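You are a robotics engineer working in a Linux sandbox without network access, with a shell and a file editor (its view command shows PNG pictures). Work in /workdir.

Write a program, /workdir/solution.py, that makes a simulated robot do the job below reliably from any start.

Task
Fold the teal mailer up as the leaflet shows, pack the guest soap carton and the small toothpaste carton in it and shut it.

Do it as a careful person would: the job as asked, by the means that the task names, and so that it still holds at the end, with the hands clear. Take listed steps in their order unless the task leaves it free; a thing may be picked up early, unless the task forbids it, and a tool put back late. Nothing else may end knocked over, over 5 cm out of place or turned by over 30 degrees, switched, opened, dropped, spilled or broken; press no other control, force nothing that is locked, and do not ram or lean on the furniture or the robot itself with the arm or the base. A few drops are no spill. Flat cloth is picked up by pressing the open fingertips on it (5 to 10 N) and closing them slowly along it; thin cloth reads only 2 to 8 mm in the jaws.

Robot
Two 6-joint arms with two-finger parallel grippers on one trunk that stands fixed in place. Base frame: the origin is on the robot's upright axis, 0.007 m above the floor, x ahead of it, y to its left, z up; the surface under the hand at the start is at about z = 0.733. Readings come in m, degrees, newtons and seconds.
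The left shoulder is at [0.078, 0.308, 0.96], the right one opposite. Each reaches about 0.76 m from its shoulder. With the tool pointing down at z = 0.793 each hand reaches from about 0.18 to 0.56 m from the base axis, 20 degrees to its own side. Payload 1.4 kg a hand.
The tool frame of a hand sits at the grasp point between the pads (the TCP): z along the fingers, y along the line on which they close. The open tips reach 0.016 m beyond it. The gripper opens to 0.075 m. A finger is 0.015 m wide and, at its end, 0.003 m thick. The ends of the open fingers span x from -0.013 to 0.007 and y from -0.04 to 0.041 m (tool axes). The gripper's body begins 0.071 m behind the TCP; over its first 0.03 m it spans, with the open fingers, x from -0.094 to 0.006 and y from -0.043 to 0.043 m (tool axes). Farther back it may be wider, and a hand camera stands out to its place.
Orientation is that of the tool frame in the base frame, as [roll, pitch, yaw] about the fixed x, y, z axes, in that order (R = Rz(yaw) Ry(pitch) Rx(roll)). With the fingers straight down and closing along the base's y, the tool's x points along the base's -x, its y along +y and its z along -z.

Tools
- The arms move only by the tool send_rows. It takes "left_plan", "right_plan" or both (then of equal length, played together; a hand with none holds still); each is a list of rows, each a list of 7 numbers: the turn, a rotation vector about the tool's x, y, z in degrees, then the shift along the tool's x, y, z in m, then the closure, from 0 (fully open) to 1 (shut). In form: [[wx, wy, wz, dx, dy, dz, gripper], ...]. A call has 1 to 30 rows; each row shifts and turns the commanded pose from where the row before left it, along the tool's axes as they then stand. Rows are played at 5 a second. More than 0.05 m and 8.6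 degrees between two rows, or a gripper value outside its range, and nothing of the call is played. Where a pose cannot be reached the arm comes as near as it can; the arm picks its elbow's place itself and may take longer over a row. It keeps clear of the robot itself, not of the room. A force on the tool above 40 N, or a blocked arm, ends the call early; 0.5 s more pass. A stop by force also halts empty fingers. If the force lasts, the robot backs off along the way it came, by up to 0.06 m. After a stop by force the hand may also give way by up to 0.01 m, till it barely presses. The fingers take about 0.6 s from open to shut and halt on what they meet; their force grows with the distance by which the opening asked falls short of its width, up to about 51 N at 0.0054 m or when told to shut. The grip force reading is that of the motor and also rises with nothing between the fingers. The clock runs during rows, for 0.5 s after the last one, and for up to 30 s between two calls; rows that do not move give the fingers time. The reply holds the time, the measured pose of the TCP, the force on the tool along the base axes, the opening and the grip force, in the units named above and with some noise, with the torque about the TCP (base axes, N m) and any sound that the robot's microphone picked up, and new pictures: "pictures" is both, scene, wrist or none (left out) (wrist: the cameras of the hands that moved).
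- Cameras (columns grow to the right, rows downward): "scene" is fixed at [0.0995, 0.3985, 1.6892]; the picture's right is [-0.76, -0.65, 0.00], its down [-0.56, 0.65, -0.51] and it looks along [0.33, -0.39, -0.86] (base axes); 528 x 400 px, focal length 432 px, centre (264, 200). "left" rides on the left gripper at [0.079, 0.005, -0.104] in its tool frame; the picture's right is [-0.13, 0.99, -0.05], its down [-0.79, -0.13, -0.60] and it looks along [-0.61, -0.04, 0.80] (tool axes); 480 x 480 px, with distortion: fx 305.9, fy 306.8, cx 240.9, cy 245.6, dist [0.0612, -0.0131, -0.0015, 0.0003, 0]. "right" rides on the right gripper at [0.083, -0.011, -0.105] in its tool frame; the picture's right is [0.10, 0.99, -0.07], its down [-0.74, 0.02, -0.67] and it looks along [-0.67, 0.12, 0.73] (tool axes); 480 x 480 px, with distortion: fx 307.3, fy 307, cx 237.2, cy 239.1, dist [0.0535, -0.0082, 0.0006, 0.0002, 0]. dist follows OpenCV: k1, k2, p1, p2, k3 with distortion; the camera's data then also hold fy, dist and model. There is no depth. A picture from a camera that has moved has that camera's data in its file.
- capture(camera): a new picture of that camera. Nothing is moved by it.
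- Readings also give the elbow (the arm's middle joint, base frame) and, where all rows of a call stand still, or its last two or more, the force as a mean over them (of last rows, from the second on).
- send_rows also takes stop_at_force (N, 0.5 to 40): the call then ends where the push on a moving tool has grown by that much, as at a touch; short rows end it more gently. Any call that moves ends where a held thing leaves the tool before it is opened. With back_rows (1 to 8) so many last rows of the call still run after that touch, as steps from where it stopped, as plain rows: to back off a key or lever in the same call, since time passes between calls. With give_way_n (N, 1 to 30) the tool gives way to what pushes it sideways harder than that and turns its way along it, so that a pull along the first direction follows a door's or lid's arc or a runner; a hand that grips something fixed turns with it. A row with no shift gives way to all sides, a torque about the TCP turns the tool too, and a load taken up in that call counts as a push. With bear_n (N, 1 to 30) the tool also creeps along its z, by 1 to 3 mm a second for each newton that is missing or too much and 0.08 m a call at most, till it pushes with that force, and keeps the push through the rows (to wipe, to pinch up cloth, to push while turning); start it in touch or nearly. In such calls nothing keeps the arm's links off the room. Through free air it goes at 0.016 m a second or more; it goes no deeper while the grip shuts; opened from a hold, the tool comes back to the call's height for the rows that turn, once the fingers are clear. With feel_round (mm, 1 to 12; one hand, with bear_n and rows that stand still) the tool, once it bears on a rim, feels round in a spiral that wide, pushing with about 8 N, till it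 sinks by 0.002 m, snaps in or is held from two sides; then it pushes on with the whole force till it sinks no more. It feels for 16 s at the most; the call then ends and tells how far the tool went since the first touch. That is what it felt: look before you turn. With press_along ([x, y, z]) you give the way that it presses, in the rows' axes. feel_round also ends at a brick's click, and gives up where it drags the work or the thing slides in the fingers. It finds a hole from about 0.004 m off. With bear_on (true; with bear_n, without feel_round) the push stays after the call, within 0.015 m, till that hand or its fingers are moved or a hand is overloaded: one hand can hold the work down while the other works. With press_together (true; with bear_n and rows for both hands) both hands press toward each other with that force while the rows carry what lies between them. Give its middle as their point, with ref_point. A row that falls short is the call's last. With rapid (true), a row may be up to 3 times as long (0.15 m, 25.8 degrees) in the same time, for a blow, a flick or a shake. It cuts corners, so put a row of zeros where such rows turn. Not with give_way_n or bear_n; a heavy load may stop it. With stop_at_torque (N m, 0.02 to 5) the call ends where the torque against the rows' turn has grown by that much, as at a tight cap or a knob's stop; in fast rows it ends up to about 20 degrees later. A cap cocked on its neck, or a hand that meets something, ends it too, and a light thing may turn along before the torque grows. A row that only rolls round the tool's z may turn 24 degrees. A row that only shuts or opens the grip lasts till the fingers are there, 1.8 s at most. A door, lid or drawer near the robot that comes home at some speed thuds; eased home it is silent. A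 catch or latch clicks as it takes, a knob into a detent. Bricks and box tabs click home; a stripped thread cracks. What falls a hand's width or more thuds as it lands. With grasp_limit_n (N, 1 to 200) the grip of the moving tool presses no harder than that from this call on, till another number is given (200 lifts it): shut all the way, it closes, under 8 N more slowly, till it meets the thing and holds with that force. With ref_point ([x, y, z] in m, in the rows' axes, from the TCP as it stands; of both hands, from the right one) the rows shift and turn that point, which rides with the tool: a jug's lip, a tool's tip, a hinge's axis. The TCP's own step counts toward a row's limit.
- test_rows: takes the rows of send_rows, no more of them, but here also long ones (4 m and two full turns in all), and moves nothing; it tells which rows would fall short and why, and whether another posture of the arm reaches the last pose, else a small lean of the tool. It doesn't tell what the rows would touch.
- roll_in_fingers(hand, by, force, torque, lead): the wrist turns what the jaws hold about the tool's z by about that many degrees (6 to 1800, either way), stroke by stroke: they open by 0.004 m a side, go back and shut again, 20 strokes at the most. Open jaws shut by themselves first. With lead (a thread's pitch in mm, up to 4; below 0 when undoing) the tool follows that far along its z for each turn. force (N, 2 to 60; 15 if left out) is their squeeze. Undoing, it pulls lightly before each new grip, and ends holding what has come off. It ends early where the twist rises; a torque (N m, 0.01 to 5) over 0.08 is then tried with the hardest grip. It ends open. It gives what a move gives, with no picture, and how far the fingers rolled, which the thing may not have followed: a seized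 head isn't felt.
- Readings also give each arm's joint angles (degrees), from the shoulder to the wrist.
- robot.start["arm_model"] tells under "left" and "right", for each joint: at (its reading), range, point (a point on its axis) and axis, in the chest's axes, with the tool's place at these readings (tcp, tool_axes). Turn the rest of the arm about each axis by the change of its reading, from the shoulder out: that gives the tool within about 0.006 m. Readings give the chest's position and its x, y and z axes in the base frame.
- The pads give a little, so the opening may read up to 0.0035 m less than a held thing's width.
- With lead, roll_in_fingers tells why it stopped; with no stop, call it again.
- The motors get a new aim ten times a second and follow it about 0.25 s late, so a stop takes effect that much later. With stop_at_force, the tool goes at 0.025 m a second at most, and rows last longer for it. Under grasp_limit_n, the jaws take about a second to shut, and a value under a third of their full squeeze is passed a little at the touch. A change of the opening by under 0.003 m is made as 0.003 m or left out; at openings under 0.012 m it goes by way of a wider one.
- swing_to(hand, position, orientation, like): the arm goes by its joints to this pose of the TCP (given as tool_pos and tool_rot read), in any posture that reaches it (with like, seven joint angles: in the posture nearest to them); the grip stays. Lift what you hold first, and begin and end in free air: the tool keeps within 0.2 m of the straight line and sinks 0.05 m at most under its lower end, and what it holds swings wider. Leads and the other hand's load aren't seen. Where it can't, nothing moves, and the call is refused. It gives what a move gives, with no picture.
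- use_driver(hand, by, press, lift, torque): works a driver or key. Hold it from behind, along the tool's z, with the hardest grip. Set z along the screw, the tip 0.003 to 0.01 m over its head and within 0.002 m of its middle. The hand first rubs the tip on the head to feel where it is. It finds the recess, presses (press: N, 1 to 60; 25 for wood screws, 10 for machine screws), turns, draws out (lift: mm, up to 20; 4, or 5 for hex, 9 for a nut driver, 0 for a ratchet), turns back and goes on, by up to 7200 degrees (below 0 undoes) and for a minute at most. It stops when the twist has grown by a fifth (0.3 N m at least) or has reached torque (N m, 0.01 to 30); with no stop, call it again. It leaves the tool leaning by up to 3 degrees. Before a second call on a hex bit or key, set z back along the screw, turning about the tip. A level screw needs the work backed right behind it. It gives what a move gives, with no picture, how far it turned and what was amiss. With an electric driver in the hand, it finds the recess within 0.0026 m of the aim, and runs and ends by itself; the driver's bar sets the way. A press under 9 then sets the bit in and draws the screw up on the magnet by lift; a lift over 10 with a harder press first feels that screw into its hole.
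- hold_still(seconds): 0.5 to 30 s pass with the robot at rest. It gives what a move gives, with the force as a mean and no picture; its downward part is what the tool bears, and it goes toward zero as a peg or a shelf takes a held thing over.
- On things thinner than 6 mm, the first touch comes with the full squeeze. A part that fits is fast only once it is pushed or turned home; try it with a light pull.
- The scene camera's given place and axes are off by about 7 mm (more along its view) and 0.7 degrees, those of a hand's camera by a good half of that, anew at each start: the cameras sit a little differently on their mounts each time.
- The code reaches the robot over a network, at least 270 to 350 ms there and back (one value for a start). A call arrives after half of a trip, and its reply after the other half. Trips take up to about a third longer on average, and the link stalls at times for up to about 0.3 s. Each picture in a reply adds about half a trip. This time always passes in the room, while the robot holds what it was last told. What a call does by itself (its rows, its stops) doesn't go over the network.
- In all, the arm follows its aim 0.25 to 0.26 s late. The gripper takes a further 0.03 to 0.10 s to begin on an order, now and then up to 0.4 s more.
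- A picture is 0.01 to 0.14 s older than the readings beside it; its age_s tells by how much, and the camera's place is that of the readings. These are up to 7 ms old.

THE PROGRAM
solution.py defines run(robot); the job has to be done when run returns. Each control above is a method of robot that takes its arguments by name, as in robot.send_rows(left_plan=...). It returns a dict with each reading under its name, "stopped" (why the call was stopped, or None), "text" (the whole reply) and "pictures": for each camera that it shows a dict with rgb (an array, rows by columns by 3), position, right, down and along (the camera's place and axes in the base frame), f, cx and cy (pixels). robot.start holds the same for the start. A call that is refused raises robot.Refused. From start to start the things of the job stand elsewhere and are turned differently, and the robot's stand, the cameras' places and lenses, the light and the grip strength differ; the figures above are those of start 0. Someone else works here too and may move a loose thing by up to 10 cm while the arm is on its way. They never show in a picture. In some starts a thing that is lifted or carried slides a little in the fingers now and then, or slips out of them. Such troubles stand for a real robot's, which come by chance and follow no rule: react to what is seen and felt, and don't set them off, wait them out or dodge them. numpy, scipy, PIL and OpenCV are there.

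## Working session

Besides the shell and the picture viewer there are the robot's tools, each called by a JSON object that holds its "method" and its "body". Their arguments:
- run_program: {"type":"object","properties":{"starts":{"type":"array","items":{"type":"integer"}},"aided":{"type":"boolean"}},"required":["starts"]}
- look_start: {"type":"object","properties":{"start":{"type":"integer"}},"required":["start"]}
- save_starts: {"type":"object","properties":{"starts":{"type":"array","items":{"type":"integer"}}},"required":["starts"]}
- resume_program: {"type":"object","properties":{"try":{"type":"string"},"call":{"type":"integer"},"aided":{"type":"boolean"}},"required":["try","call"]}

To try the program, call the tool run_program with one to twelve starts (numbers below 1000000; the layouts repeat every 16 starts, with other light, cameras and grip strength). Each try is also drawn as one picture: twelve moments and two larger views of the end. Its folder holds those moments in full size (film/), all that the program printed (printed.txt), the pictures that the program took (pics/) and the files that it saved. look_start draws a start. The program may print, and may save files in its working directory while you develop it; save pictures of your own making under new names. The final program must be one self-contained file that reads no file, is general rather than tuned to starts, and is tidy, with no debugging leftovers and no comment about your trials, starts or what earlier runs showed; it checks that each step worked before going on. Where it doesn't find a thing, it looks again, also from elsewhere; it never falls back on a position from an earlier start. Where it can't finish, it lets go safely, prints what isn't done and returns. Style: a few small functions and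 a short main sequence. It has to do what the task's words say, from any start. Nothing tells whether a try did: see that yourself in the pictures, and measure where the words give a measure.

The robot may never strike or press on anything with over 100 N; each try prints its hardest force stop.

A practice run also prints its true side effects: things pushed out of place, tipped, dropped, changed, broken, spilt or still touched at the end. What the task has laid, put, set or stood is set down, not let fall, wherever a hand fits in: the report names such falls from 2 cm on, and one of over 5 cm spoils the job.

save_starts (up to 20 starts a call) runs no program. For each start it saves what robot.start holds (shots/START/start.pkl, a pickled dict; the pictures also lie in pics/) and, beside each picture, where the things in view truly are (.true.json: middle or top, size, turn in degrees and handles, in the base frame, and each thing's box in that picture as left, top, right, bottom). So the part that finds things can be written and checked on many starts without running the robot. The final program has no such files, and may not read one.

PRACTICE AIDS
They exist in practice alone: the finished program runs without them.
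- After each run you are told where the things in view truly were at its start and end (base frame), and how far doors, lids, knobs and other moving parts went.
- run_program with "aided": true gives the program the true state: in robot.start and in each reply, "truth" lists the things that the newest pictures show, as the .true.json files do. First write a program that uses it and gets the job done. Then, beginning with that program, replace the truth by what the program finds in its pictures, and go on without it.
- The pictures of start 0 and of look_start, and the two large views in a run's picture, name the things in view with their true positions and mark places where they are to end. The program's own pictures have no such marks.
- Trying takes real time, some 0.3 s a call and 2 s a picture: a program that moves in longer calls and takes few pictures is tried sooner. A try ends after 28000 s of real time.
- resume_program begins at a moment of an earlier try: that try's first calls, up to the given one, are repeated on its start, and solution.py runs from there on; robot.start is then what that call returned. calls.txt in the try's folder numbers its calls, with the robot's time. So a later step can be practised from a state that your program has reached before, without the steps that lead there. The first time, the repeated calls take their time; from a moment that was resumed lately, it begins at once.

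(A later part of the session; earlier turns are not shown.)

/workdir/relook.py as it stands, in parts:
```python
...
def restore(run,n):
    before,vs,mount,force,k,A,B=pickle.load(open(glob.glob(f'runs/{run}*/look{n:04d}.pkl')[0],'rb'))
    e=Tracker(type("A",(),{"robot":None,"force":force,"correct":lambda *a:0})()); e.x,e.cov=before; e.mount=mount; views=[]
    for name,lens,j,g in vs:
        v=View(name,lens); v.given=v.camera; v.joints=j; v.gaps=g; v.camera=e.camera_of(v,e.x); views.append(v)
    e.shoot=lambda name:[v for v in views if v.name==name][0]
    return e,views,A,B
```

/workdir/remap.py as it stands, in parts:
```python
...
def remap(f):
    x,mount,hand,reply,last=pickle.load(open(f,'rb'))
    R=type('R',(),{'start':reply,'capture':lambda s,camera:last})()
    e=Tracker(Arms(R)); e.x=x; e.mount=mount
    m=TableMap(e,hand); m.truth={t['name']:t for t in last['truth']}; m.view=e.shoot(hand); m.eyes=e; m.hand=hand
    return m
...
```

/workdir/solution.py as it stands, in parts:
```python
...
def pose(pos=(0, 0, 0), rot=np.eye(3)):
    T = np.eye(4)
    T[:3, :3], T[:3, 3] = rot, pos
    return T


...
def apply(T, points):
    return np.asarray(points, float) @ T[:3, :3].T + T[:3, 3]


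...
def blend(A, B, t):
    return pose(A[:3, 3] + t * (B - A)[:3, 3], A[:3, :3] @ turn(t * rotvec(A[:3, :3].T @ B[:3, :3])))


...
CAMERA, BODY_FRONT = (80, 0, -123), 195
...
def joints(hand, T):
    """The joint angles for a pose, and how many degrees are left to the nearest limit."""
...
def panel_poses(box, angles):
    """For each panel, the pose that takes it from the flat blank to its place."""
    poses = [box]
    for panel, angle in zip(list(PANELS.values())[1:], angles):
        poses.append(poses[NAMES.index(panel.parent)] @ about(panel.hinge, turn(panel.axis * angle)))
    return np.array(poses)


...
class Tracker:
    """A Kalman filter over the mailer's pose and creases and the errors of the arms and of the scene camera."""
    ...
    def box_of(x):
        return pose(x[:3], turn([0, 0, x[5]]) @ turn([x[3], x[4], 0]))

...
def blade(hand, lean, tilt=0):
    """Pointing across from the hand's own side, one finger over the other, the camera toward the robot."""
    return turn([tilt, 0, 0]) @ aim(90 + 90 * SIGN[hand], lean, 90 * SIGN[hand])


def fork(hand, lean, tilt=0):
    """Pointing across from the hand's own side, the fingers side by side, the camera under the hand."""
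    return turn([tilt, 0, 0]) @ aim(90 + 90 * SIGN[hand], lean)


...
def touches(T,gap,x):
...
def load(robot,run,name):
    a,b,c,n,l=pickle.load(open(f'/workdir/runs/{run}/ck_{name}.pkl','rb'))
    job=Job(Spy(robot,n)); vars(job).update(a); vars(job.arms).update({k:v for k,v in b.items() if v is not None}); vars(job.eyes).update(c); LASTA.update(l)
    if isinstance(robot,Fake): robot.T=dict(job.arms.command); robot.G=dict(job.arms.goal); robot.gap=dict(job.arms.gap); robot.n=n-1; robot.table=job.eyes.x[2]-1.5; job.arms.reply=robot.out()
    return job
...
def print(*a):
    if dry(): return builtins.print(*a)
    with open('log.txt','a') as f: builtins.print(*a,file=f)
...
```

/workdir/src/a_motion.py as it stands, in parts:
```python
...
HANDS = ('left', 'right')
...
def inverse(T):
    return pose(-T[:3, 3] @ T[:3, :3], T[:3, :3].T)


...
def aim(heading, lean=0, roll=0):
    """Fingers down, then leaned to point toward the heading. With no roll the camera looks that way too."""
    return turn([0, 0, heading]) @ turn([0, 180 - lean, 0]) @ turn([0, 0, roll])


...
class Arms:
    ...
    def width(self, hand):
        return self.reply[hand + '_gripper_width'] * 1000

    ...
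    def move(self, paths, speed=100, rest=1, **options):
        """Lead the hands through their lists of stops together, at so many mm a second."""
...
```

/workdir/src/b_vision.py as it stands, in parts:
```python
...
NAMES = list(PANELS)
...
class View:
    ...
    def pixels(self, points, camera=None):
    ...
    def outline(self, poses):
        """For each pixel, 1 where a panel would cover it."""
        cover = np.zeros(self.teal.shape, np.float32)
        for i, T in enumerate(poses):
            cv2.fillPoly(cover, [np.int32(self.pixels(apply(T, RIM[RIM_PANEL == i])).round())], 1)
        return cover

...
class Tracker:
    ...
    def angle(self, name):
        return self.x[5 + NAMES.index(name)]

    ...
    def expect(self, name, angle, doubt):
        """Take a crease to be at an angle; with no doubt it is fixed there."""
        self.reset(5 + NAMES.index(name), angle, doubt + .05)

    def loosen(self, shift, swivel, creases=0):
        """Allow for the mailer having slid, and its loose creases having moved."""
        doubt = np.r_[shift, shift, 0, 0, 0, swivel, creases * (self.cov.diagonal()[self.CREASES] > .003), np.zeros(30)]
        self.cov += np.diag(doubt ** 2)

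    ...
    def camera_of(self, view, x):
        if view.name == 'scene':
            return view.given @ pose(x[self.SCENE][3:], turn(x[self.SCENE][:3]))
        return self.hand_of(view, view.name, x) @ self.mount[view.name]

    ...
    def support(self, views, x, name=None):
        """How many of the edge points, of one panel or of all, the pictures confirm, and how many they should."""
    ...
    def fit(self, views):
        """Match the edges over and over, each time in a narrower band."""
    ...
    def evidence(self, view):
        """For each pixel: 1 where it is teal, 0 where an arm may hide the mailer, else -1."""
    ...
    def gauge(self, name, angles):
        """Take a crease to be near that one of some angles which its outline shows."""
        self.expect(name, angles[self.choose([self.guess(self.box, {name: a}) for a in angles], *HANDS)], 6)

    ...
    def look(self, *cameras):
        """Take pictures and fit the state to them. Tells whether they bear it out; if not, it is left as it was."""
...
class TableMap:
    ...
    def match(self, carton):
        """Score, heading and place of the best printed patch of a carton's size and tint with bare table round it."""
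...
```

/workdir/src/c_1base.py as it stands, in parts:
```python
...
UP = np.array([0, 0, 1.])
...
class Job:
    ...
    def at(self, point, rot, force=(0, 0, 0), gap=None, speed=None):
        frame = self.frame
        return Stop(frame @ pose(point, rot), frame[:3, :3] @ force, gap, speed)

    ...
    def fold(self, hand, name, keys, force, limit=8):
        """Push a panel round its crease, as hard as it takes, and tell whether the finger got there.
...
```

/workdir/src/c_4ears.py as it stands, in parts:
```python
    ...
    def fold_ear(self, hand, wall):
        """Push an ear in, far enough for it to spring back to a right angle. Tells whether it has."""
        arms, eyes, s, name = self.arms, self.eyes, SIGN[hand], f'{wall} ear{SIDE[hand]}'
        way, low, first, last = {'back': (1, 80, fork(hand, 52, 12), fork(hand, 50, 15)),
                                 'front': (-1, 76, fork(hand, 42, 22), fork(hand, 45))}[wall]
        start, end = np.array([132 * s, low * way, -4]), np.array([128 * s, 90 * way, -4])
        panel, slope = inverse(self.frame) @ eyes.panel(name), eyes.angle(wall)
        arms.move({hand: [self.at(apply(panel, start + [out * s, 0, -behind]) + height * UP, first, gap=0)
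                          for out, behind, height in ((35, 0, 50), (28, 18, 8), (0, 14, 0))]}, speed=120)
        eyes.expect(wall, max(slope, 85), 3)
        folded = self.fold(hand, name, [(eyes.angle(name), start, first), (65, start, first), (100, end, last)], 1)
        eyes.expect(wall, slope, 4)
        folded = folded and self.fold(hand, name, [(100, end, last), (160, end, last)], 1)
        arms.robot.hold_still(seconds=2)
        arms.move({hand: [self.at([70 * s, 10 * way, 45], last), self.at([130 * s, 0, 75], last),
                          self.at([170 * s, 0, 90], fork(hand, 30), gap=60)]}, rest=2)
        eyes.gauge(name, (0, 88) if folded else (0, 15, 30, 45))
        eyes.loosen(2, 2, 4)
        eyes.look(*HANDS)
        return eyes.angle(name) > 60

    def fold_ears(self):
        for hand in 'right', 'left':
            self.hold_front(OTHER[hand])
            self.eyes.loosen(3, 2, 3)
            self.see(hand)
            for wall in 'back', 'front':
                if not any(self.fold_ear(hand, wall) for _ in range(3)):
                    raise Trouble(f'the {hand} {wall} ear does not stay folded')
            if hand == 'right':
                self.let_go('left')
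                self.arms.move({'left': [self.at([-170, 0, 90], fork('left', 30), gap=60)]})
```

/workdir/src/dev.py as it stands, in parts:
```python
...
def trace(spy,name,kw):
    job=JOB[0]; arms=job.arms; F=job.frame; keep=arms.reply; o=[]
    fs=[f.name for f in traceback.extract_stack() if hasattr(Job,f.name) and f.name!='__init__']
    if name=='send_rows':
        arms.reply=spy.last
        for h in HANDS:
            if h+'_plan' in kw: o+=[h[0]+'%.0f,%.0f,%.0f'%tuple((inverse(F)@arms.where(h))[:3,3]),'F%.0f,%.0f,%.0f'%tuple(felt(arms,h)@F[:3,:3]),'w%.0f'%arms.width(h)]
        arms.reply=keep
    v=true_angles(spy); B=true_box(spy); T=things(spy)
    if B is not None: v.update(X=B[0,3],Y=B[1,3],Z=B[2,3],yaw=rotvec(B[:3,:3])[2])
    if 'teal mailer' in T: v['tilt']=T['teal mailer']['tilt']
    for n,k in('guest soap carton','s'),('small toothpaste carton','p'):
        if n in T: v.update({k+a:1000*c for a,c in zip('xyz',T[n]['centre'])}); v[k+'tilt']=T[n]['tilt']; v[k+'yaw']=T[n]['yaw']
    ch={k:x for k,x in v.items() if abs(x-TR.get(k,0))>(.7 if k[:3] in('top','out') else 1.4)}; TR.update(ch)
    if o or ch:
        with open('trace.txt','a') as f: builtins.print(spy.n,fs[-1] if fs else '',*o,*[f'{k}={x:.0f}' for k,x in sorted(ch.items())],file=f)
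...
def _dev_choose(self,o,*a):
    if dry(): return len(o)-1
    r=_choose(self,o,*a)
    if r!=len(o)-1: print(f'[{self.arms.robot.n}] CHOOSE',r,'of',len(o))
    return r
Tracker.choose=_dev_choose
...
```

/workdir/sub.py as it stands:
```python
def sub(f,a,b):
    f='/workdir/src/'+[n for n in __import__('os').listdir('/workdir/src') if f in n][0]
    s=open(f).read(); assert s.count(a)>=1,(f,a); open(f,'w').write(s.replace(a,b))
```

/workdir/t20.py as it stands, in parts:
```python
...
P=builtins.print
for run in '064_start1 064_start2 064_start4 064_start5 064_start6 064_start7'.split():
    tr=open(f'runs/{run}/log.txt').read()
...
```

View /workdir/v/a.png

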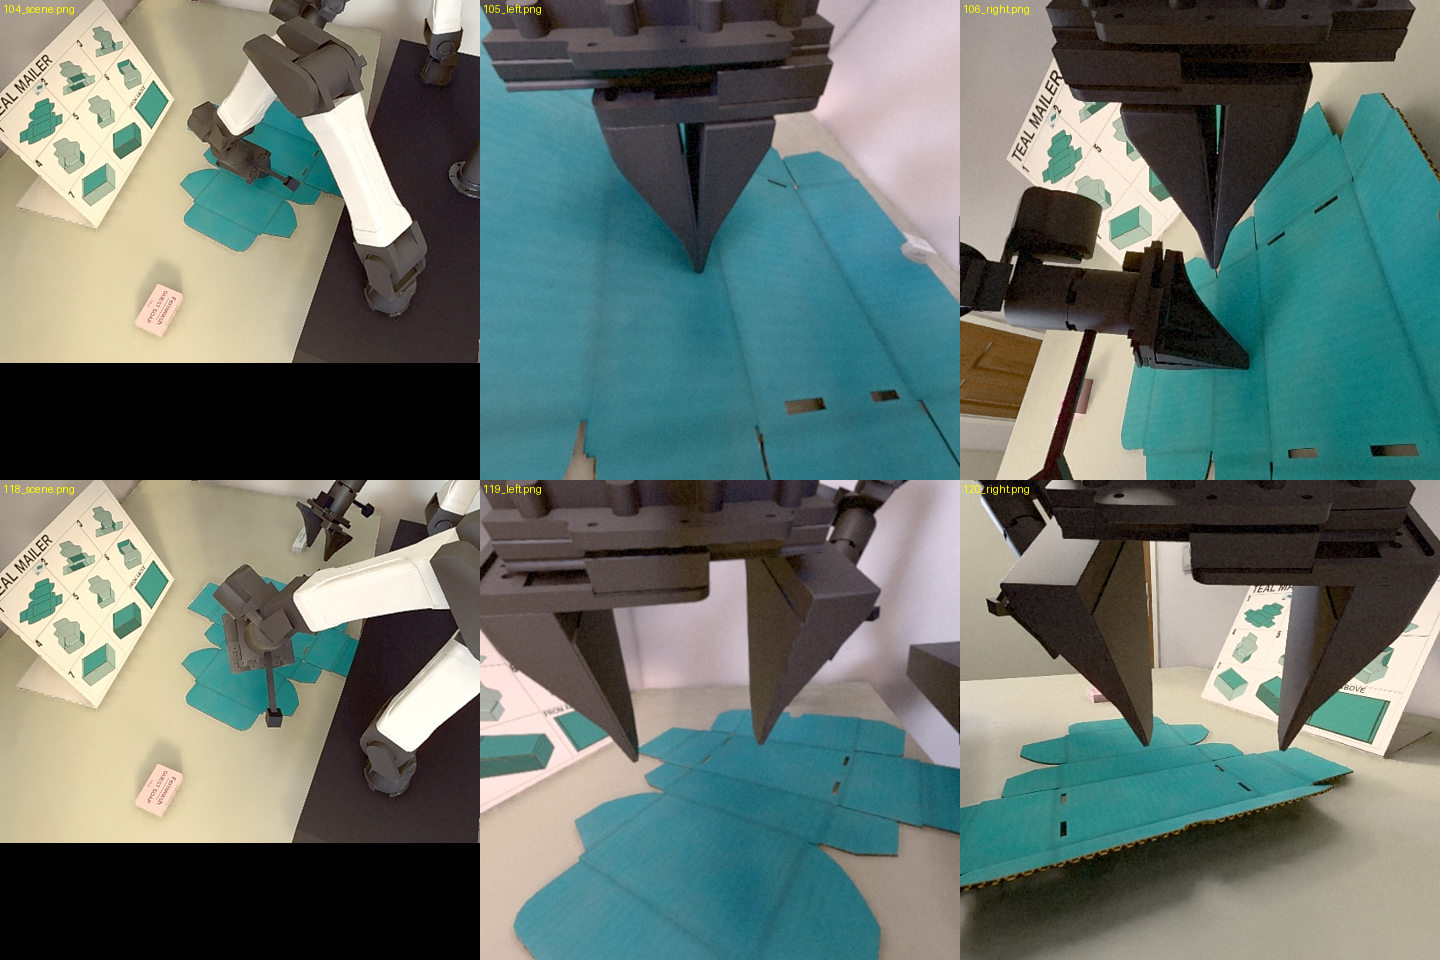

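```bash
cd /workdir && cat > t23.py <<'E'
import json,numpy as np,pickle
from solution import *
for s in range(16):
    T=json.load(open(f'shots/{s}/pics/000_scene.true.json'))
    T=T if isinstance(T,list) else T.get('things',T)
    for t in T:
        if s==3: builtins.print(t) if 'leaf' in t['name'] else 0
    L=[t for t in T if 'leaf' in t['name']]; M=[t for t in T if t['name']=='teal mailer'][0]
    builtins.print(s,np.round(np.array(M['centre'])*1000),M['yaw'],[(np.round(np.array(l['centre'])*1000),l.get('yaw'),l.get('size')) for l in L])
E
python3 t23.py; cat relook.py
```

```text
0 [ 444. -121.  735.] -132.0 []
1 [503.  91. 741.] -8.0 []
2 [ 470. -225.  750.] -137.0 []
3 [330.  88. 741.] -35.0 []
4 [ 442. -177.  747.] -98.0 []
5 [334.  16. 749.] -96.0 []
6 [465. -96. 745.] -54.0 []
7 [364. -65. 745.] -102.0 []
8 [430.  11. 748.] -99.0 []
9 [ 424. -105.  736.] -57.0 []
10 [388. -58. 732.] -64.0 []
11 [ 284. -149.  748.] -91.0 []
12 [437. -99. 737.] -102.0 []
13 [405. -54. 738.] -95.0 []
14 [328. -65. 746.] -102.0 []
15 [446. -34. 746.] -134.0 []
from solution import *
def restore(run,n):
    before,vs,mount,force,k,A,B=pickle.load(open(glob.glob(f'runs/{run}*/look{n:04d}.pkl')[0],'rb'))
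    e=Tracker(type("A",(),{"robot":None,"force":force,"correct":lambda *a:0})()); e.x,e.cov=before; e.mount=mount; views=[]
    for name,lens,j,g in vs:
        v=View(name,lens); v.given=v.camera; v.joints=j; v.gaps=g; v.camera=e.camera_of(v,e.x); views.append(v)
    e.shoot=lambda name:[v for v in views if v.name==name][0]
    return e,views,A,B
```

```bash
cd /workdir && cat > t24.py <<'E'
import json
from relook import *
ims=[]
for run,n in ('074_start3',5),('073_start5',5),('074_start11',5),('074_start14',5),('064_start7',5),('074_start10',5):
    e,vs,A,B=restore(run,n); e2=pickle.load(open(f'runs/{run}/ck_1.pkl','rb'))[2]; v=vs[0]; cam=e.camera_of(v,e2['x'])
    # top view: rows x from 800 down to 100, cols y from 400 to -400 ; 1.6 mm/px
    X,Y=np.mgrid[800:100:-1.6,400:-400:-1.6]; P=np.stack([X,Y,np.full_like(X,B[2,3]-1.5)],-1)
    im=cv2.remap(np.uint8(v.rgb),np.float32(v.pixels(P+(e2['x'][:3]-B[:3,3]),cam)),None,cv2.INTER_LINEAR)
    for x in range(150,800,50):
        r=int((800-x)/1.6); cv2.line(im,(0,r),(500,r),(255,0,0) if x==600 else (90,90,255),1); cv2.putText(im,str(x),(0,r),0,.4,(255,0,0))
    cv2.line(im,(250,0),(250,440),(90,90,255),1); cv2.putText(im,run,(300,15),0,.5,(255,0,0))
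    ims.append(im)
cv2.imwrite('v/a.png',np.vstack([np.hstack(ims[:3]),np.hstack(ims[3:])])[...,::-1])
E
python3 t24.py
```

```text
(no output)
```

View /workdir/v/a.png

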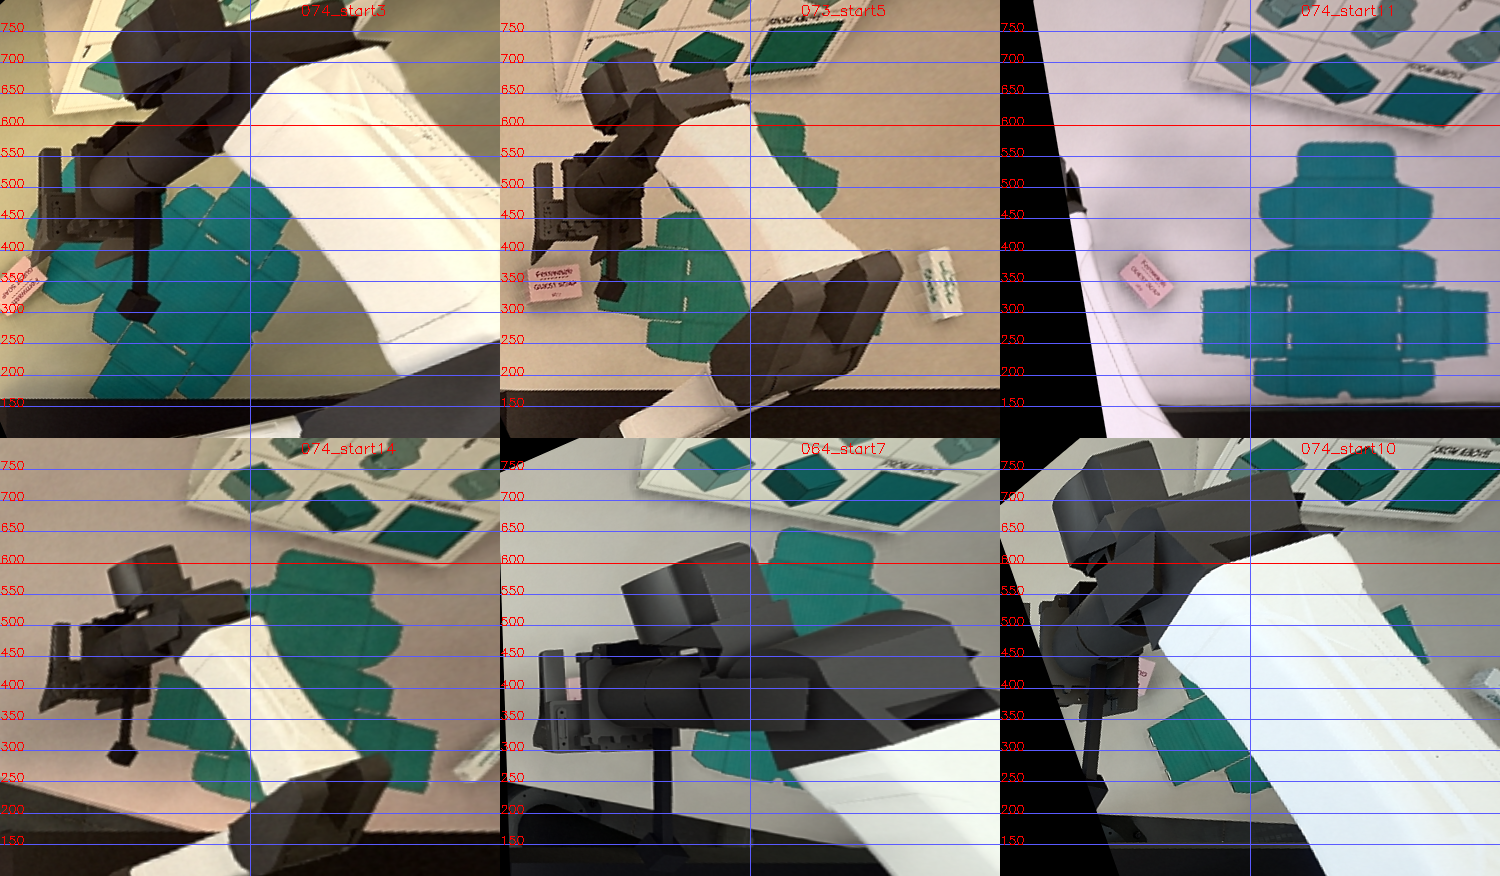

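```bash
cd /workdir && for d in runs/064_* runs/073_* runs/074_*; do echo "$d: $(grep -c ' pry l-7' $d/trace.txt) pries; $(grep -A12 -m1 ' pry l-7' $d/trace.txt | grep -o 'back=[-0-9]*\|front=[-0-9]*' | tr '\n' ' ') | $(grep -A12 -m1 ' pry l-7' $d/trace.txt | grep -m1 ' r11[0-9],[-0-9]*,-\?[0-9] ' | cut -d' ' -f3,4)"; done
```

```text
runs/064_start0: 0 pries;  | 
runs/064_start1: 2 pries; back=2 back=37 front=6 back=9 front=1 back=56 front=5 back=25 front=1 front=11 front=18  | r111,-27,7 F-0,1,-0
runs/064_start2: 1 pries; back=3 back=56 front=5 back=25 front=1 front=14 front=22 front=34  | r118,-27,1 F-2,0,1
runs/064_start3: 0 pries;  | 
runs/064_start4: 3 pries; back=3 back=1  | r110,-24,7 F0,0,0
runs/064_start5: 1 pries; back=2 back=4 back=56 front=5 back=25 front=1 front=12 front=20 front=29  | r111,-28,7 F-0,1,0
runs/064_start6: 1 pries; back=2 back=5 back=55 front=5 back=25 front=1 front=12 front=20 front=27  | r110,-27,5 F1,1,1
runs/064_start7: 1 pries; back=3 back=55 front=5 back=25 front=1 front=13 front=22 front=31  | r117,-28,2 F-2,0,0
runs/073_start0: 1 pries; back=3 back=55 front=5 back=24 front=1 front=13 front=19 front=30  | r119,-28,1 F-3,0,-0
runs/073_start1: 0 pries;  | 
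runs/073_start2: 0 pries;  | 
runs/073_start3: 1 pries; back=3 back=5 front=28 back=1 front=22 back=6  | r119,-26,1 F-4,1,1
runs/073_start5: 5 pries; back=2 back=0  | r110,-26,7 F1,0,1
runs/073_start6: 1 pries; back=2 back=4 back=55 front=5 back=25 front=1 front=11 front=18 front=25  | r111,-28,6 F0,1,1
runs/073_start8: 1 pries; back=3 back=6 back=56 front=5 back=25 front=1 back=24 front=13 front=22 front=30  | r112,-26,4 F-1,0,-0
runs/073_start9: 1 pries; back=2 back=6 back=57 front=5 back=25 front=1 front=12 front=18 front=28  | r110,-30,7 F1,1,1
runs/074_start1: 0 pries;  | 
runs/074_start10: 0 pries;  | 
runs/074_start11: 5 pries; back=3 back=0  | r119,-29,-2 F-6,0,-4
runs/074_start12: 1 pries; back=2 back=56 front=5 back=25 front=1 front=12 front=20  | r118,-27,-1 F-2,0,-1
runs/074_start14: 7 pries; back=3 back=0  | r118,-28,0 F-3,1,-2
runs/074_start15: 1 pries; back=2 back=56 front=5 back=25 front=1 front=13 front=19  | r114,-25,-0 F-1,0,-0
runs/074_start2: 3 pries; back=3 back=1  | r118,-25,-1 F-3,1,-1
runs/074_start3: 5 pries; back=3 back=6 front=32 back=0 front=26  | r115,-28,-2 F1,0,1
```

```bash
cd /workdir && echo == 2; grep -A22 -m1 hold_front runs/074_start2/trace.txt | cut -c1-170; grep -A12 'ck 4' runs/074_start2/log.txt | cut -c1-200; echo == 12;  grep -A40 -m1 hold_front runs/074_start12/trace.txt | cut -c1-170
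```

```text
== 2
171 hold_front l-45,-67,99 F-0,-0,3 w51
173 hold_front l-46,-59,19 F1,0,-0 w5
174 hold_front l-47,-59,18 F0,-0,-10 w2 X=416
176 fold_ear r139,81,16 F-1,-0,-1 w0 bearR=-8
177 fold r133,45,19 F0,-1,2 w0 back=89 bearR=23 front=93 tilt=2
178 fold r130,33,23 F-3,0,-2 w0 Z=755 back=91 bearR=32 front=96 outerL=1 tilt=5
179 fold r128,29,25 F-5,1,-5 w0 bearR=36 wingR=3
180 fold r126,27,25 F-6,1,-5 w0 bearR=39 wingR=8
181 fold r124,25,25 F-7,1,-5 w0 bearR=45 wingR=13
182 fold r118,19,24 F-6,0,-4 w0 X=419 Y=8 bearR=54 wingR=24 yaw=-86
183 fold r96,4,28 F-1,0,1 w0 back=85 bearR=23 wingR=61
184 fold r76,15,43 F0,1,-0 w0 Z=750 back=76 front=91 tilt=0 wingR=37
185 fold r71,31,45 F1,-0,0 w0
186 fold r61,39,42 F0,0,0 w0
187 fold r55,47,37 F1,-1,1 w0 back=69
189 fold_ear r170,-3,88 F0,0,0 w60
194 fold_ear r126,-87,16 F2,-1,4 w0
195 fold r133,-57,20 F-1,1,-1 w0 fearR=7
196 fold r130,-45,19 F-1,2,-1 w0 fearR=22
197 fold r124,-37,17 F1,0,2 w0 fearR=36
198 fold r117,-29,17 F0,0,1 w0 fearR=52
199 fold r108,-18,22 F-0,-0,1 w0 fearR=71
200 fold r96,-13,28 F-1,-1,-0 w0 fearR=89
== ck 4 call 170
[172] look l83/83 [422  -3 -90] err[ 3 -8 -4] 
[175] look r176/187 [421  -5 -91] err[ 5 -9 -4] 
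[193] look l36/61 r112/163 [422  -3 -88] err[  4 -11  -3] back=71/69 bearR=87/23 wingR=-0/36
[210] look l37/65 r125/170 [423  -3 -88] err[  4 -10  -3] fearR=91/92 bearR=90/23 wingR=-0/36
[215] look r103/146 [422  -3 -89] err[  3 -10  -4] bearR=76/23 wingR=-0/36
[218] look l115/133 [420  -3 -89] err[  3 -10  -4] fearR=94/92 bearR=76/23
[235] look l129/165 r60/76 [418  -5 -89] err[  2 -11  -4] back=65/65 bearR=76/23 bearL=88/88
[252] look l138/175 r60/77 [418  -4 -89] err[  1 -11  -4] fearR=91/92 bearR=76/23 fearL=91/93
== ck 5 call 252
[256] look l138/154 r50/77 [419  -4 -89] err[  3 -11  -4] bearR=76/23
[263] look FAILED r21/136 [419  -4 -89] err[  4 -11  -5] back=87/86 bearR=76/23
[266] look s62/75 l64/70 r76/135 [418  -3 -89] err[  3 -10  -4] front=93/91 back=97/86 bearR=76/23
== 12
189 hold_front l-41,-63,97 F-0,-0,1 w52
191 hold_front l-45,-56,18 F1,0,-1 w8 X=429
192 hold_front l-45,-57,16 F1,0,-10 w2 front=91
194 fold_ear r139,83,16 F-2,-0,-1 w0 bearR=-9
195 fold r136,44,21 F-1,-0,0 w0 back=82 bearR=26
196 fold r128,30,22 F-1,0,-0 w0 back=84 bearR=43
197 fold r117,21,25 F-1,0,-0 w0 bearR=59
198 fold r106,16,28 F-1,0,-1 w0 bearR=76
199 fold r94,14,33 F-1,0,-0 w0 bearR=90
200 fold r88,15,34 F-1,1,-0 w0 back=82 bearR=97
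201 fold r76,33,43 F-1,0,-1 w0 back=72 bearR=116
202 fold r66,35,40 F-0,0,0 w0 back=69 bearR=129
203 fold r61,42,37 F-0,0,0 w0 back=67 bearR=140
204 fold r56,50,36 F0,0,0 w0 back=63 bearR=152
206 fold_ear r171,-2,89 F-0,0,0 w60 bearR=86
211 fold_ear r132,-76,17 F1,-0,2 w0
212 fold r130,-48,20 F-0,1,-0 w0 fearR=14
213 fold r125,-41,17 F0,1,0 w0 fearR=27
214 fold r121,-33,16 F-0,1,-0 w0 fearR=43
215 fold r114,-24,19 F-1,1,-0 w0 fearR=62
216 fold r99,-10,29 F-0,-1,0 w0 fearR=87
217 fold r88,-15,35 F-1,-1,-0 w0 fearR=106
218 fold r77,-24,34 F-1,-0,-0 w0 fearR=124
219 fold r68,-33,32 F-1,-0,-0 w0 fearR=148
220 fold r61,-40,33 F-1,-1,-1 w0 fearR=164
222 fold_ear r171,-3,90 F-0,0,-0 w60 fearR=93
227 let_go l-42,-56,20 F0,0,-2 w36 front=86
228 let_go l-59,-51,97 F1,0,-3 w36
229 fold_ears l-173,1,86 F1,0,-1 w60 X=427
230 hold_front r41,-67,100 F1,0,2 w50
232 hold_front r48,-60,20 F-1,0,-1 w5
233 hold_front r49,-60,19 F-1,0,-11 w2 X=425 front=90
235 fold_ear l-141,90,7 F2,-1,-1 w0 back=65 bearL=-11
236 fold l-140,52,20 F2,-1,-1 w0 back=76 bearL=22
237 fold l-136,39,20 F3,-0,-1 w0 back=80 bearL=34
238 fold l-125,25,21 F1,-0,1 w0 back=83 bearL=52
239 fold l-110,17,23 F1,0,-0 w0 bearL=73
240 fold l-95,17,31 F1,1,-1 w0 bearL=93
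241 fold l-86,16,34 F0,0,-0 w0 back=80 bearL=105
242 fold l-73,39,46 F-1,-1,1 w0 back=67 bearL=128
243 fold l-62,44,43 F0,0,-1 w0 back=65 bearL=142
```

```bash
cd /workdir && echo == 15; grep -A26 -m1 'hold_front r' runs/074_start15/trace.txt | cut -c1-170; grep -A16 'ck 4' runs/074_start15/log.txt | cut -c1-200
```

```text
== 15
203 hold_front r40,-69,97 F1,-0,4 w50
205 hold_front r45,-59,18 F-0,0,1 w4
206 hold_front r46,-60,16 F-0,0,-9 w2 X=431 front=90
208 fold_ear l-132,88,16 F1,-0,-0 w0 bearL=-3
209 fold l-132,53,21 F0,-1,0 w0 back=89 bearL=19
210 fold l-132,42,23 F2,-0,-2 w0 back=92 bearL=26
211 fold l-131,37,24 F5,1,-4 w0 bearL=31 front=92 wingL=2
212 fold l-129,31,25 F6,1,-5 w0 bearL=37 wingL=8
213 fold l-125,27,25 F7,1,-5 w0 X=433 Y=3 bearL=44 wingL=15
214 fold l-117,18,23 F5,0,-3 w0 X=435 Y=0 bearL=59 wingL=30 yaw=-91
215 fold l-93,10,31 F1,1,-1 w0 back=87 bearL=28 front=91 wingL=47
216 fold l-77,17,40 F-0,1,-0 w0 back=85 wingL=28
217 fold l-71,39,48 F-0,-0,-0 w0 back=83
218 fold l-61,45,40 F-0,-0,1 w0 back=74
219 fold l-56,54,36 F-0,-0,0 w0 back=68
221 fold_ear l-169,-0,88 F-0,-0,1 w60
226 fold_ear l-128,-82,16 F-1,-1,2 w0
227 fold l-132,-51,19 F-0,1,1 w0 fearL=14
228 fold l-128,-40,16 F0,1,0 w0 fearL=32
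229 fold l-122,-34,14 F-0,0,1 w0 fearL=46
230 fold l-114,-22,17 F-1,-1,3 w0 fearL=67
231 fold l-102,-11,25 F-0,-1,1 w0 fearL=86
232 fold l-91,-11,32 F1,-1,-0 w0 fearL=102
233 fold l-88,-15,32 F2,-0,-1 w0 fearL=106
234 fold l-76,-24,31 F1,0,0 w0 fearL=125
235 fold l-67,-31,30 F2,0,-1 w0 fearL=143
236 fold l-60,-41,30 F2,0,-1 w0 fearL=162
== ck 4 call 148
[150] look l88/94 [424   0 -89] err[-8 -4 -3] 
[153] look r189/217 [426   0 -90] err[-6 -4 -3] 
[169] look l44/48 r110/118 [425   2 -89] err[-9 -3 -3] back=80/79 bearR=43/44
[182] look l55/61 r123/156 [425   2 -89] err[-9 -3 -3] back=71/69 bearR=86/86
[199] look l56/61 r132/170 [424   2 -89] err[-9 -3 -4] fearR=89/93
[204] look r98/142 [424   2 -89] err[-10  -4  -4] fearR=93/93
[207] look l117/135 [424   0 -89] err[-7 -5 -4] 
[225] look l100/150 r37/77 [425  -5 -92] err[-10  -5  -4] bearL=89/28 wingL=0/28
[242] look l104/166 r37/77 [425  -5 -91] err[-9 -5 -3] fearR=90/93 fearL=93/92 bearL=89/28 wingL=0/28
== ck 5 call 242
[246] look l98/122 r35/75 [427  -5 -91] err[-8 -5 -3] bearL=89/28 wingL=0/28
[253] look r123/170 [420  -1 -88] err[-1 -4 -2] back=68/65 lid=-4/-0 bearR=82/nan bearL=90/28 wingL=0/21
EXC Trouble('the tabs of the right wall do not go into their slots') [('steps', 1556), ('fold_sides', 1174), ('fold_side', 1165), ('_dev_tabs', 1552), ('seat_tabs', 1155)]
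```

```bash
cd /workdir
cat > t25.py <<'E'
from relook import *
import sys
for d in sorted(glob.glob('runs/07[34]_*')):
    L=open(d+'/trace.txt').read().split('\n') if os.path.exists(d+'/trace.txt') else []
    wall=None
    for i,l in enumerate(L):
        m=re.match(r'(\d+) fold_ear ([lr])-?(\d+),(-?\d+),(\d+)',l)
        if not m: continue
        if int(m[5])<50: wall='back' if int(m[4])>0 else 'front'; continue
        n=int(m[1])+4
        if not os.path.exists(f'{d}/look{n:04d}.pkl'): continue
        e,vs,A,B=restore(d[5:],n); name=f"{wall} ear{'+' if m[2]=='r' else '-'}"
        e.x,e.cov=e.fit(vs); k=5+NAMES.index(name); est=e.x[k]; o=[]
        for a in range(0,112,2):
            x=e.x.copy(); x[k]=a; o.append(e.support(vs,x,name))
        o=np.array(o); sc=o[:,0]-.3*o[:,1]
        builtins.print(d[5:],n,name,'true',round(A.get(wall[0]+'ear'+m[2].upper(),-99)),'est',round(est),'%d/%d'%e.support(vs,e.x,name),'| low',2*sc[:30].argmax(),o[sc[:30].argmax()],'high',60+2*sc[30:].argmax(),o[30+sc[30:].argmax()])
E
time python3 t25.py
```

```text
073_start0 165 back ear+ true 87 est 89 19/33 | low 58 [13 36] high 92 [18 29]
073_start0 181 front ear+ true 91 est 89 16/17 | low 24 [10 22] high 88 [16 17]
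073_start0 205 back ear- true 91 est 98 18/31 | low 40 [21 46] high 98 [18 30]
073_start0 221 front ear- true 90 est 90 15/16 | low 24 [ 9 21] high 86 [15 16]
073_start5 254 back ear+ true 86 est 81 15/26 | low 40 [17 38] high 104 [15 22]
073_start5 270 front ear+ true 94 est 92 15/16 | low 24 [10 22] high 94 [16 17]
073_start5 294 back ear- true 89 est 90 14/29 | low 44 [21 40] high 94 [16 23]
073_start5 310 front ear- true 93 est 91 13/14 | low 12 [0 0] high 88 [13 14]
073_start6 163 back ear+ true 85 est 87 20/28 | low 50 [21 35] high 92 [20 22]
073_start6 180 front ear+ true 92 est 89 11/16 | low 34 [ 9 22] high 94 [12 16]
073_start6 207 back ear- true 22 est 89 7/21 | low 12 [17 34] high 110 [ 9 20]
073_start6 224 front ear- true 94 est 93 15/16 | low 14 [0 0] high 98 [15 15]
073_start9 161 back ear+ true 87 est 91 15/21 | low 34 [18 37] high 104 [16 22]
073_start9 178 front ear+ true 94 est 93 17/18 | low 58 [ 9 24] high 92 [17 18]
073_start9 202 back ear- true 88 est 94 20/28 | low 46 [26 45] high 96 [22 28]
073_start9 219 front ear- true 92 est 90 15/16 | low 24 [ 9 23] high 88 [16 16]
074_start12 210 back ear+ true 86 est 93 16/24 | low 46 [25 36] high 94 [18 26]
074_start12 226 front ear+ true 93 est 91 11/15 | low 30 [ 7 20] high 88 [11 15]
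074_start12 251 back ear- true 94 est 86 11/30 | low 36 [20 38] high 104 [17 21]
074_start12 267 front ear- true 93 est 93 12/16 | low 24 [ 8 21] high 94 [13 16]
074_start15 169 back ear+ true 44 est 43 29/30 | low 42 [28 30] high 84 [17 21]
074_start15 182 back ear+ true 86 est 86 22/32 | low 56 [21 32] high 88 [23 25]
074_start15 199 front ear+ true 93 est 89 10/15 | low 40 [ 7 21] high 82 [10 15]
074_start15 225 back ear- true 28 est 89 4/24 | low 30 [11 16] high 108 [16 28]
074_start15 242 front ear- true 92 est 94 15/16 | low 32 [ 9 21] high 90 [15 16]
074_start2 193 back ear+ true 23 est 87 11/30 | low 20 [20 34] high 110 [14 25]
074_start2 210 front ear+ true 92 est 93 15/17 | low 32 [ 9 23] high 98 [16 17]
074_start2 235 back ear- true 88 est 84 14/27 | low 44 [24 40] high 94 [19 22]
074_start2 252 front ear- true 93 est 93 15/16 | low 22 [ 8 22] high 90 [15 16]
real	0m37.351s
user	0m36.971s
sys	0m0.139s
```

```bash
cd /workdir && python3 - <<'E'
import cv2,numpy as np
f=['runs/074_start2/0193_right.jpg','runs/074_start2/0193_left.jpg','runs/074_start12/0210_right.jpg','runs/074_start15/0169_right.jpg','runs/074_start15/0225_left.jpg','runs/074_start12/0226_right.jpg']
im=[np.uint8(255*(cv2.imread(x)/255.)**.7) for x in f]
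cv2.imwrite('v/a.png',cv2.resize(np.vstack([np.hstack(im[:3]),np.hstack(im[3:])]),None,fx=.85,fy=.85,interpolation=cv2.INTER_AREA))
E
```

```text
(no output)
```

View /workdir/v/a.png

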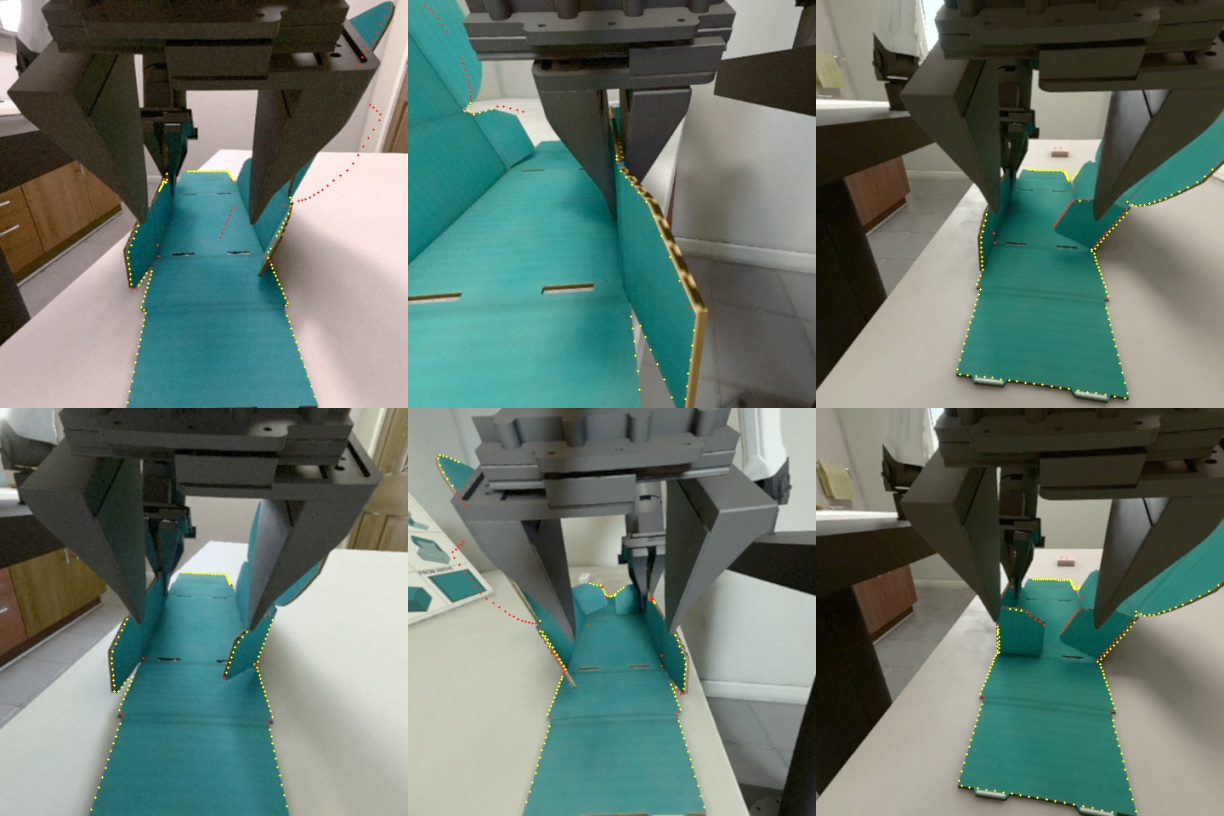

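```bash
cd /workdir && cat > t26.py <<'E'
import os; os.environ['M']='60'
from solution import *
def margin(keys,wall,hand='right'):
    angles,poses=[k[0] for k in keys],[pose(*k[1:]) for k in keys]; worst=(99,); low=99; room=99
    for a in np.arange(angles[0],101,2.5):
        i,sh=divmod(np.interp(a,angles,range(len(keys)))*.9999,1); tips=blend(poses[int(i)],poses[int(i)+1],sh)
        x=np.r_[425,0,740,0,0,-90,np.zeros(46)]; x[5+NAMES.index('back')]=wall; x[5+NAMES.index('front')]=90; x[5+NAMES.index('back ear+')]=a
        box=Tracker.box_of(x); P=panel_poses(box,x[6:22])[NAMES.index('back ear+')]
        T=pose(apply(P,tips[:3,3]),(box@tips)[:3,:3]); room=min(room,joints('right',T)[1]); low=min(low,apply(T,CAMERA)[2]-740-19)
        for k,v in touches({'right':T,'left':pose([0,900,0])},{'left':0,'right':0},x).items():
            if ('wing' in k or 'lid' in k) and v[0]<worst[0]: worst=(round(v[0]),k,a)
    return worst,round(room),round(low)
h='right'; s=np.array([132,80,-4]); lo=np.array([132,76,-6]); e=np.array([128,90,-4]); last=fork(h,50,15)
for name,keys in dict(old=[(0,s,fork(h,52,12)),(65,s,fork(h,52,12)),(100,e,last)],
   a=[(0,lo,blade(h,50)),(55,lo,blade(h,50)),(75,s,fork(h,50,25)),(100,e,last)],
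   b=[(0,lo,blade(h,50,10)),(45,lo,blade(h,55,25)),(65,s,fork(h,50,25)),(100,e,last)],
   c=[(0,lo,blade(h,50,10)),(50,lo,blade(h,55,25)),(60,s,fork(h,50,22)),(100,e,last)],
   d=[(0,lo,blade(h,55,20)),(50,lo,blade(h,55,20)),(60,s,fork(h,50,22)),(100,e,last)],
   ).items():
    builtins.print(name,*[(w,margin(keys,w)) for w in (70,80,88,97)],sep='\n   ')
E
python3 t26.py
```

```text
old
   (70, ((19, 'r body/wing+', np.float64(0.0)), 36, 14))
   (80, ((12, 'r fing/wing+', np.float64(0.0)), 36, 16))
   (88, ((9, 'r body/wing+', np.float64(37.5)), 36, 17))
   (97, ((-1, 'r body/wing+', np.float64(52.5)), 36, 12))
a
   (70, ((5, 'r body/wing+', np.float64(57.5)), 36, 31))
   (80, ((-4, 'r body/wing+', np.float64(60.0)), 36, 25))
   (88, ((-8, 'r body/wing+', np.float64(62.5)), 36, 20))
   (97, ((-12, 'r body/wing+', np.float64(65.0)), 36, 14))
b
   (70, ((25, 'r body/wing+', np.float64(0.0)), 33, 17))
   (80, ((18, 'r body/wing+', np.float64(57.5)), 33, 12))
   (88, ((10, 'r body/wing+', np.float64(57.5)), 33, 8))
   (97, ((2, 'r body/wing+', np.float64(60.0)), 33, 3))
c
   (70, ((25, 'r body/wing+', np.float64(0.0)), 33, 18))
   (80, ((18, 'r body/wing+', np.float64(55.0)), 33, 13))
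   (88, ((8, 'r body/wing+', np.float64(57.5)), 33, 9))
   (97, ((1, 'r body/wing+', np.float64(57.5)), 33, 4))
d
   (70, ((25, 'r body/wing+', np.float64(55.0)), 32, 22))
   (80, ((15, 'r body/wing+', np.float64(55.0)), 32, 17))
   (88, ((7, 'r body/wing+', np.float64(57.5)), 32, 13))
   (97, ((0, 'r body/wing+', np.float64(57.5)), 32, 7))
```

```bash
cd /workdir && python3 - <<'E'
from sub import sub
s=open('src/c_4ears.py').read()
a=s.index('        way, low, first, last'); b=s.index('    def fold_ears')
new='''        way, first, then, last, heading = {'back': (1, blade(hand, 55, 20), fork(hand, 50, 22), fork(hand, 50, 15), 20),
                                           'front': (-1, fork(hand, 42, 22), fork(hand, 42, 22), fork(hand, 45), 90)}[wall]
        start, end = np.array([132 * s, 77 * way, -5]), np.array([128 * s, 90 * way, -4])
        panel, slope = inverse(self.frame) @ eyes.panel(name), eyes.angle(wall)
        arms.move({hand: [self.at(apply(panel, start + [out * s, 0, -behind]) + height * UP, first, gap=0)
                          for out, behind, height in ((35, 0, 50), (28, 18, 8), (0, 14, 0))]}, speed=120)
        eyes.expect(wall, max(slope, 82), 3)
        keys = [(min(eyes.angle(name), 45), start, first), (48, start, first), (65, start, then), (100, end, last)]
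        folded = self.fold(hand, name, keys, 1)
        eyes.expect(wall, slope, 4)
        folded = folded and self.fold(hand, name, [(100, end, last), (160, end, last)], 1)
        arms.robot.hold_still(seconds=2)
        arms.move({hand: [self.at([70 * s, 10 * way, 45], last), self.at([130 * s, 0, 75], last),
                          self.at([(145 - 25 * way) * s, -15, 88], aim(90 + heading * s, 30), gap=60)]}, rest=2)
        eyes.gauge(name, (0, 15, 30, 45, 88)[:4 + folded])
        eyes.loosen(2, 2, 4)
        eyes.look(*HANDS)
        return eyes.angle(name) > 60

'''
open('src/c_4ears.py','w').write(s[:a]+new+s[b:])
sub('dev',"'w%.0f'%arms.width(h)]\n        arms.reply=keep","'w%.0f'%arms.width(h)]+['f%.1f'%np.linalg.norm(arms.force[h])]*(fs[-1:]==['fold'])\n        arms.reply=keep")
sub('dev',"""    r=_choose(self,o,*a)
    if r!=len(o)-1: print(f'[{self.arms.robot.n}] CHOOSE',r,'of',len(o))
""","""    vs=[]; sh=self.shoot; self.shoot=lambda n:(vs.append(sh(n)),vs[-1])[1]; r=_choose(self,o,*a); del self.shoot
    S=np.array([[(self.evidence(v)*v.outline(p)).sum() for p in o] for v in vs])
    print(f'[{self.arms.robot.n}]','choose' if r==len(o)-1 else 'CHOOSE',r,*[v.name[0]+str(np.int32(k-k[-1])[:-1]) for v,k in zip(vs,S)])
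""")
E
cat runs/074_start1/log.txt | cut -c1-200; echo; cat runs/074_start10/log.txt | cut -c1-200; grep -v scan runs/074_start10/trace.txt | tail -12 | cut -c1-200
```

```text
[5] look s129/142 [499  99  -8] err[-4  8 -1] 
[8] look l201/224 r108/141 [499  94  -8] err[-4  2 -3] 
[11] look l175/201 r212/225 [500  94  -8] err[-3  2 -3] 
[14] look l182/202 r174/220 [499  93  -8] err[-4  1 -3] 
== ck 1 call 14
[33] soap 0.39x 0.44x 0.91[-2 -8]2 0.52x 0.92[1 2]2 0.58x 0.33[21 17]-38 0.17x 0.90[-4 -3]-3 0.67x 0.96[-4  0]2 0.50x
[33] tooth 0.45x 0.75[-4 -4]0 0.41x 0.77[ 3 -2]0 0.37x 0.42x 0.21x 0.14x 0.36x 0.48x 0.36x 0.64[-24 -16]0
[35] soap 0.89[-4 -3]2
[48] tooth 0.62[23 16]0
[50] tooth 0.38[43 -2]-50
[69] soap 0.40x 0.45x 0.52[-16   6]2 0.51x 0.76[ -2 -16]-73 0.65x 0.90[4 4]2 0.21x 0.85[1 9]2 0.72x 0.94[-4  9]-3 0.52x
[69] tooth 0.46x 0.72[-2 -4]0 0.35x 0.75[ 3 -2]0 0.26x 0.43x 0.32x 0.14x 0.29x 0.47x 0.32x 0.64[-24 -19]0
[71] tooth 0.61[26 16]0
[73] tooth 0.37[43  1]-50
[92] soap 0.37x 0.44x 0.52[-16   6]2 0.49x 0.78[  1 -18]-3 0.66x 0.91[4 6]2 0.23x 0.86[4 9]2 0.74x 0.94[-4  9]-3 0.51x
[92] tooth 0.48x 0.73[-2 -4]0 0.34x 0.77[ 3 -2]0 0.25x 0.41x 0.33x 0.14x 0.29x 0.47x 0.31x 0.64[-24 -19]0
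[94] tooth 0.60[26 16]0
[96] tooth 0.36[40 -2]-55
EXC Trouble('the toothpaste cannot be picked up') [('steps', 1556), ('make_room', 870), ('pick', 841)]

[5] look s59/59 [ 381  -58 -244] err[-7  0  6] 
[8] look l113/162 r100/157 [ 384  -61 -244] err[-4 -2  1] 
[11] look l143/200 r119/189 [ 385  -60 -244] err[-3 -2  0] 
[14] look l110/169 r96/162 [ 383  -61 -244] err[-5 -2  0] 
== ck 1 call 14
[33] soap 0.01x -0.08x 0.87[-2 -1]0 0.31x 0.94[-2  4]0 0.36x -0.03x 0.15x 0.12x 0.35x 0.71[-6  4]0 0.34x
[33] tooth 0.14x 0.10x 0.27x 0.72[-6  4]0 0.33x 0.71[-10  -4]0 -0.03x 0.18x 0.15x 0.72[-16  -6]0 0.22x 0.69[-16  -8]0
[35] soap 0.71[-4  2]0
[48] tooth 0.71[0 2]0
== ck 2 call 59
[66] look s34/81 l69/102 r115/143 [ 404   35 -247] err[-1  3 -1] 
[72] look FAILED s16/256 l10/176 r1/142 [ 353  139 -148] err[-12  86  -1] 
[75] look FAILED s17/256 l10/176 r1/142 [ 353  139 -148] err[-12  86  -1] 
SEARCH [ 342.6  139.4 -137.7]
[81] look FAILED s23/240 l11/186 r5/124 [ 343  139 -138] err[-22  86  -1] 
EXC Trouble('the mailer is not to be seen as it should be') [('steps', 1556), ('fold_walls', 987), ('lay_out', 943), ('drag', 930), ('see', 735)]
53 set_down r366,-101,14 F-0,-0,3 w29 px=460 py=-434 pyaw=-91 pz=752
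54 set_down r368,-101,1 F-0,0,1 w29 pz=741
55 set_down r368,-101,1 F-0,0,2 w59
56 set_down r370,-97,18 F-0,-0,1 w59
57 make_room r371,-95,57 F0,-0,-1 w59
58 stand_back r270,-196,197 F0,-0,1 w59
59 stand_back r269,-197,197 F0,-0,1 w59
60 stand_back l-429,144,199 F-1,0,-1 w75
61 drag r-46,-22,5 F-5,3,-11 w0 X=400 Y=-12 yaw=-66
62 drag r-96,5,89 F0,-0,1 w0 X=404 Y=32 yaw=-68
67 drag l-85,3,3 F-1,-2,-8 w0 r76,-136,-2 F4,4,-7 w0 X=385 Y=40 yaw=-61
68 drag l-102,-87,91 F-1,0,2 w0 r98,-45,90 F1,0,0 w0 X=364 Y=54 yaw=-24
```

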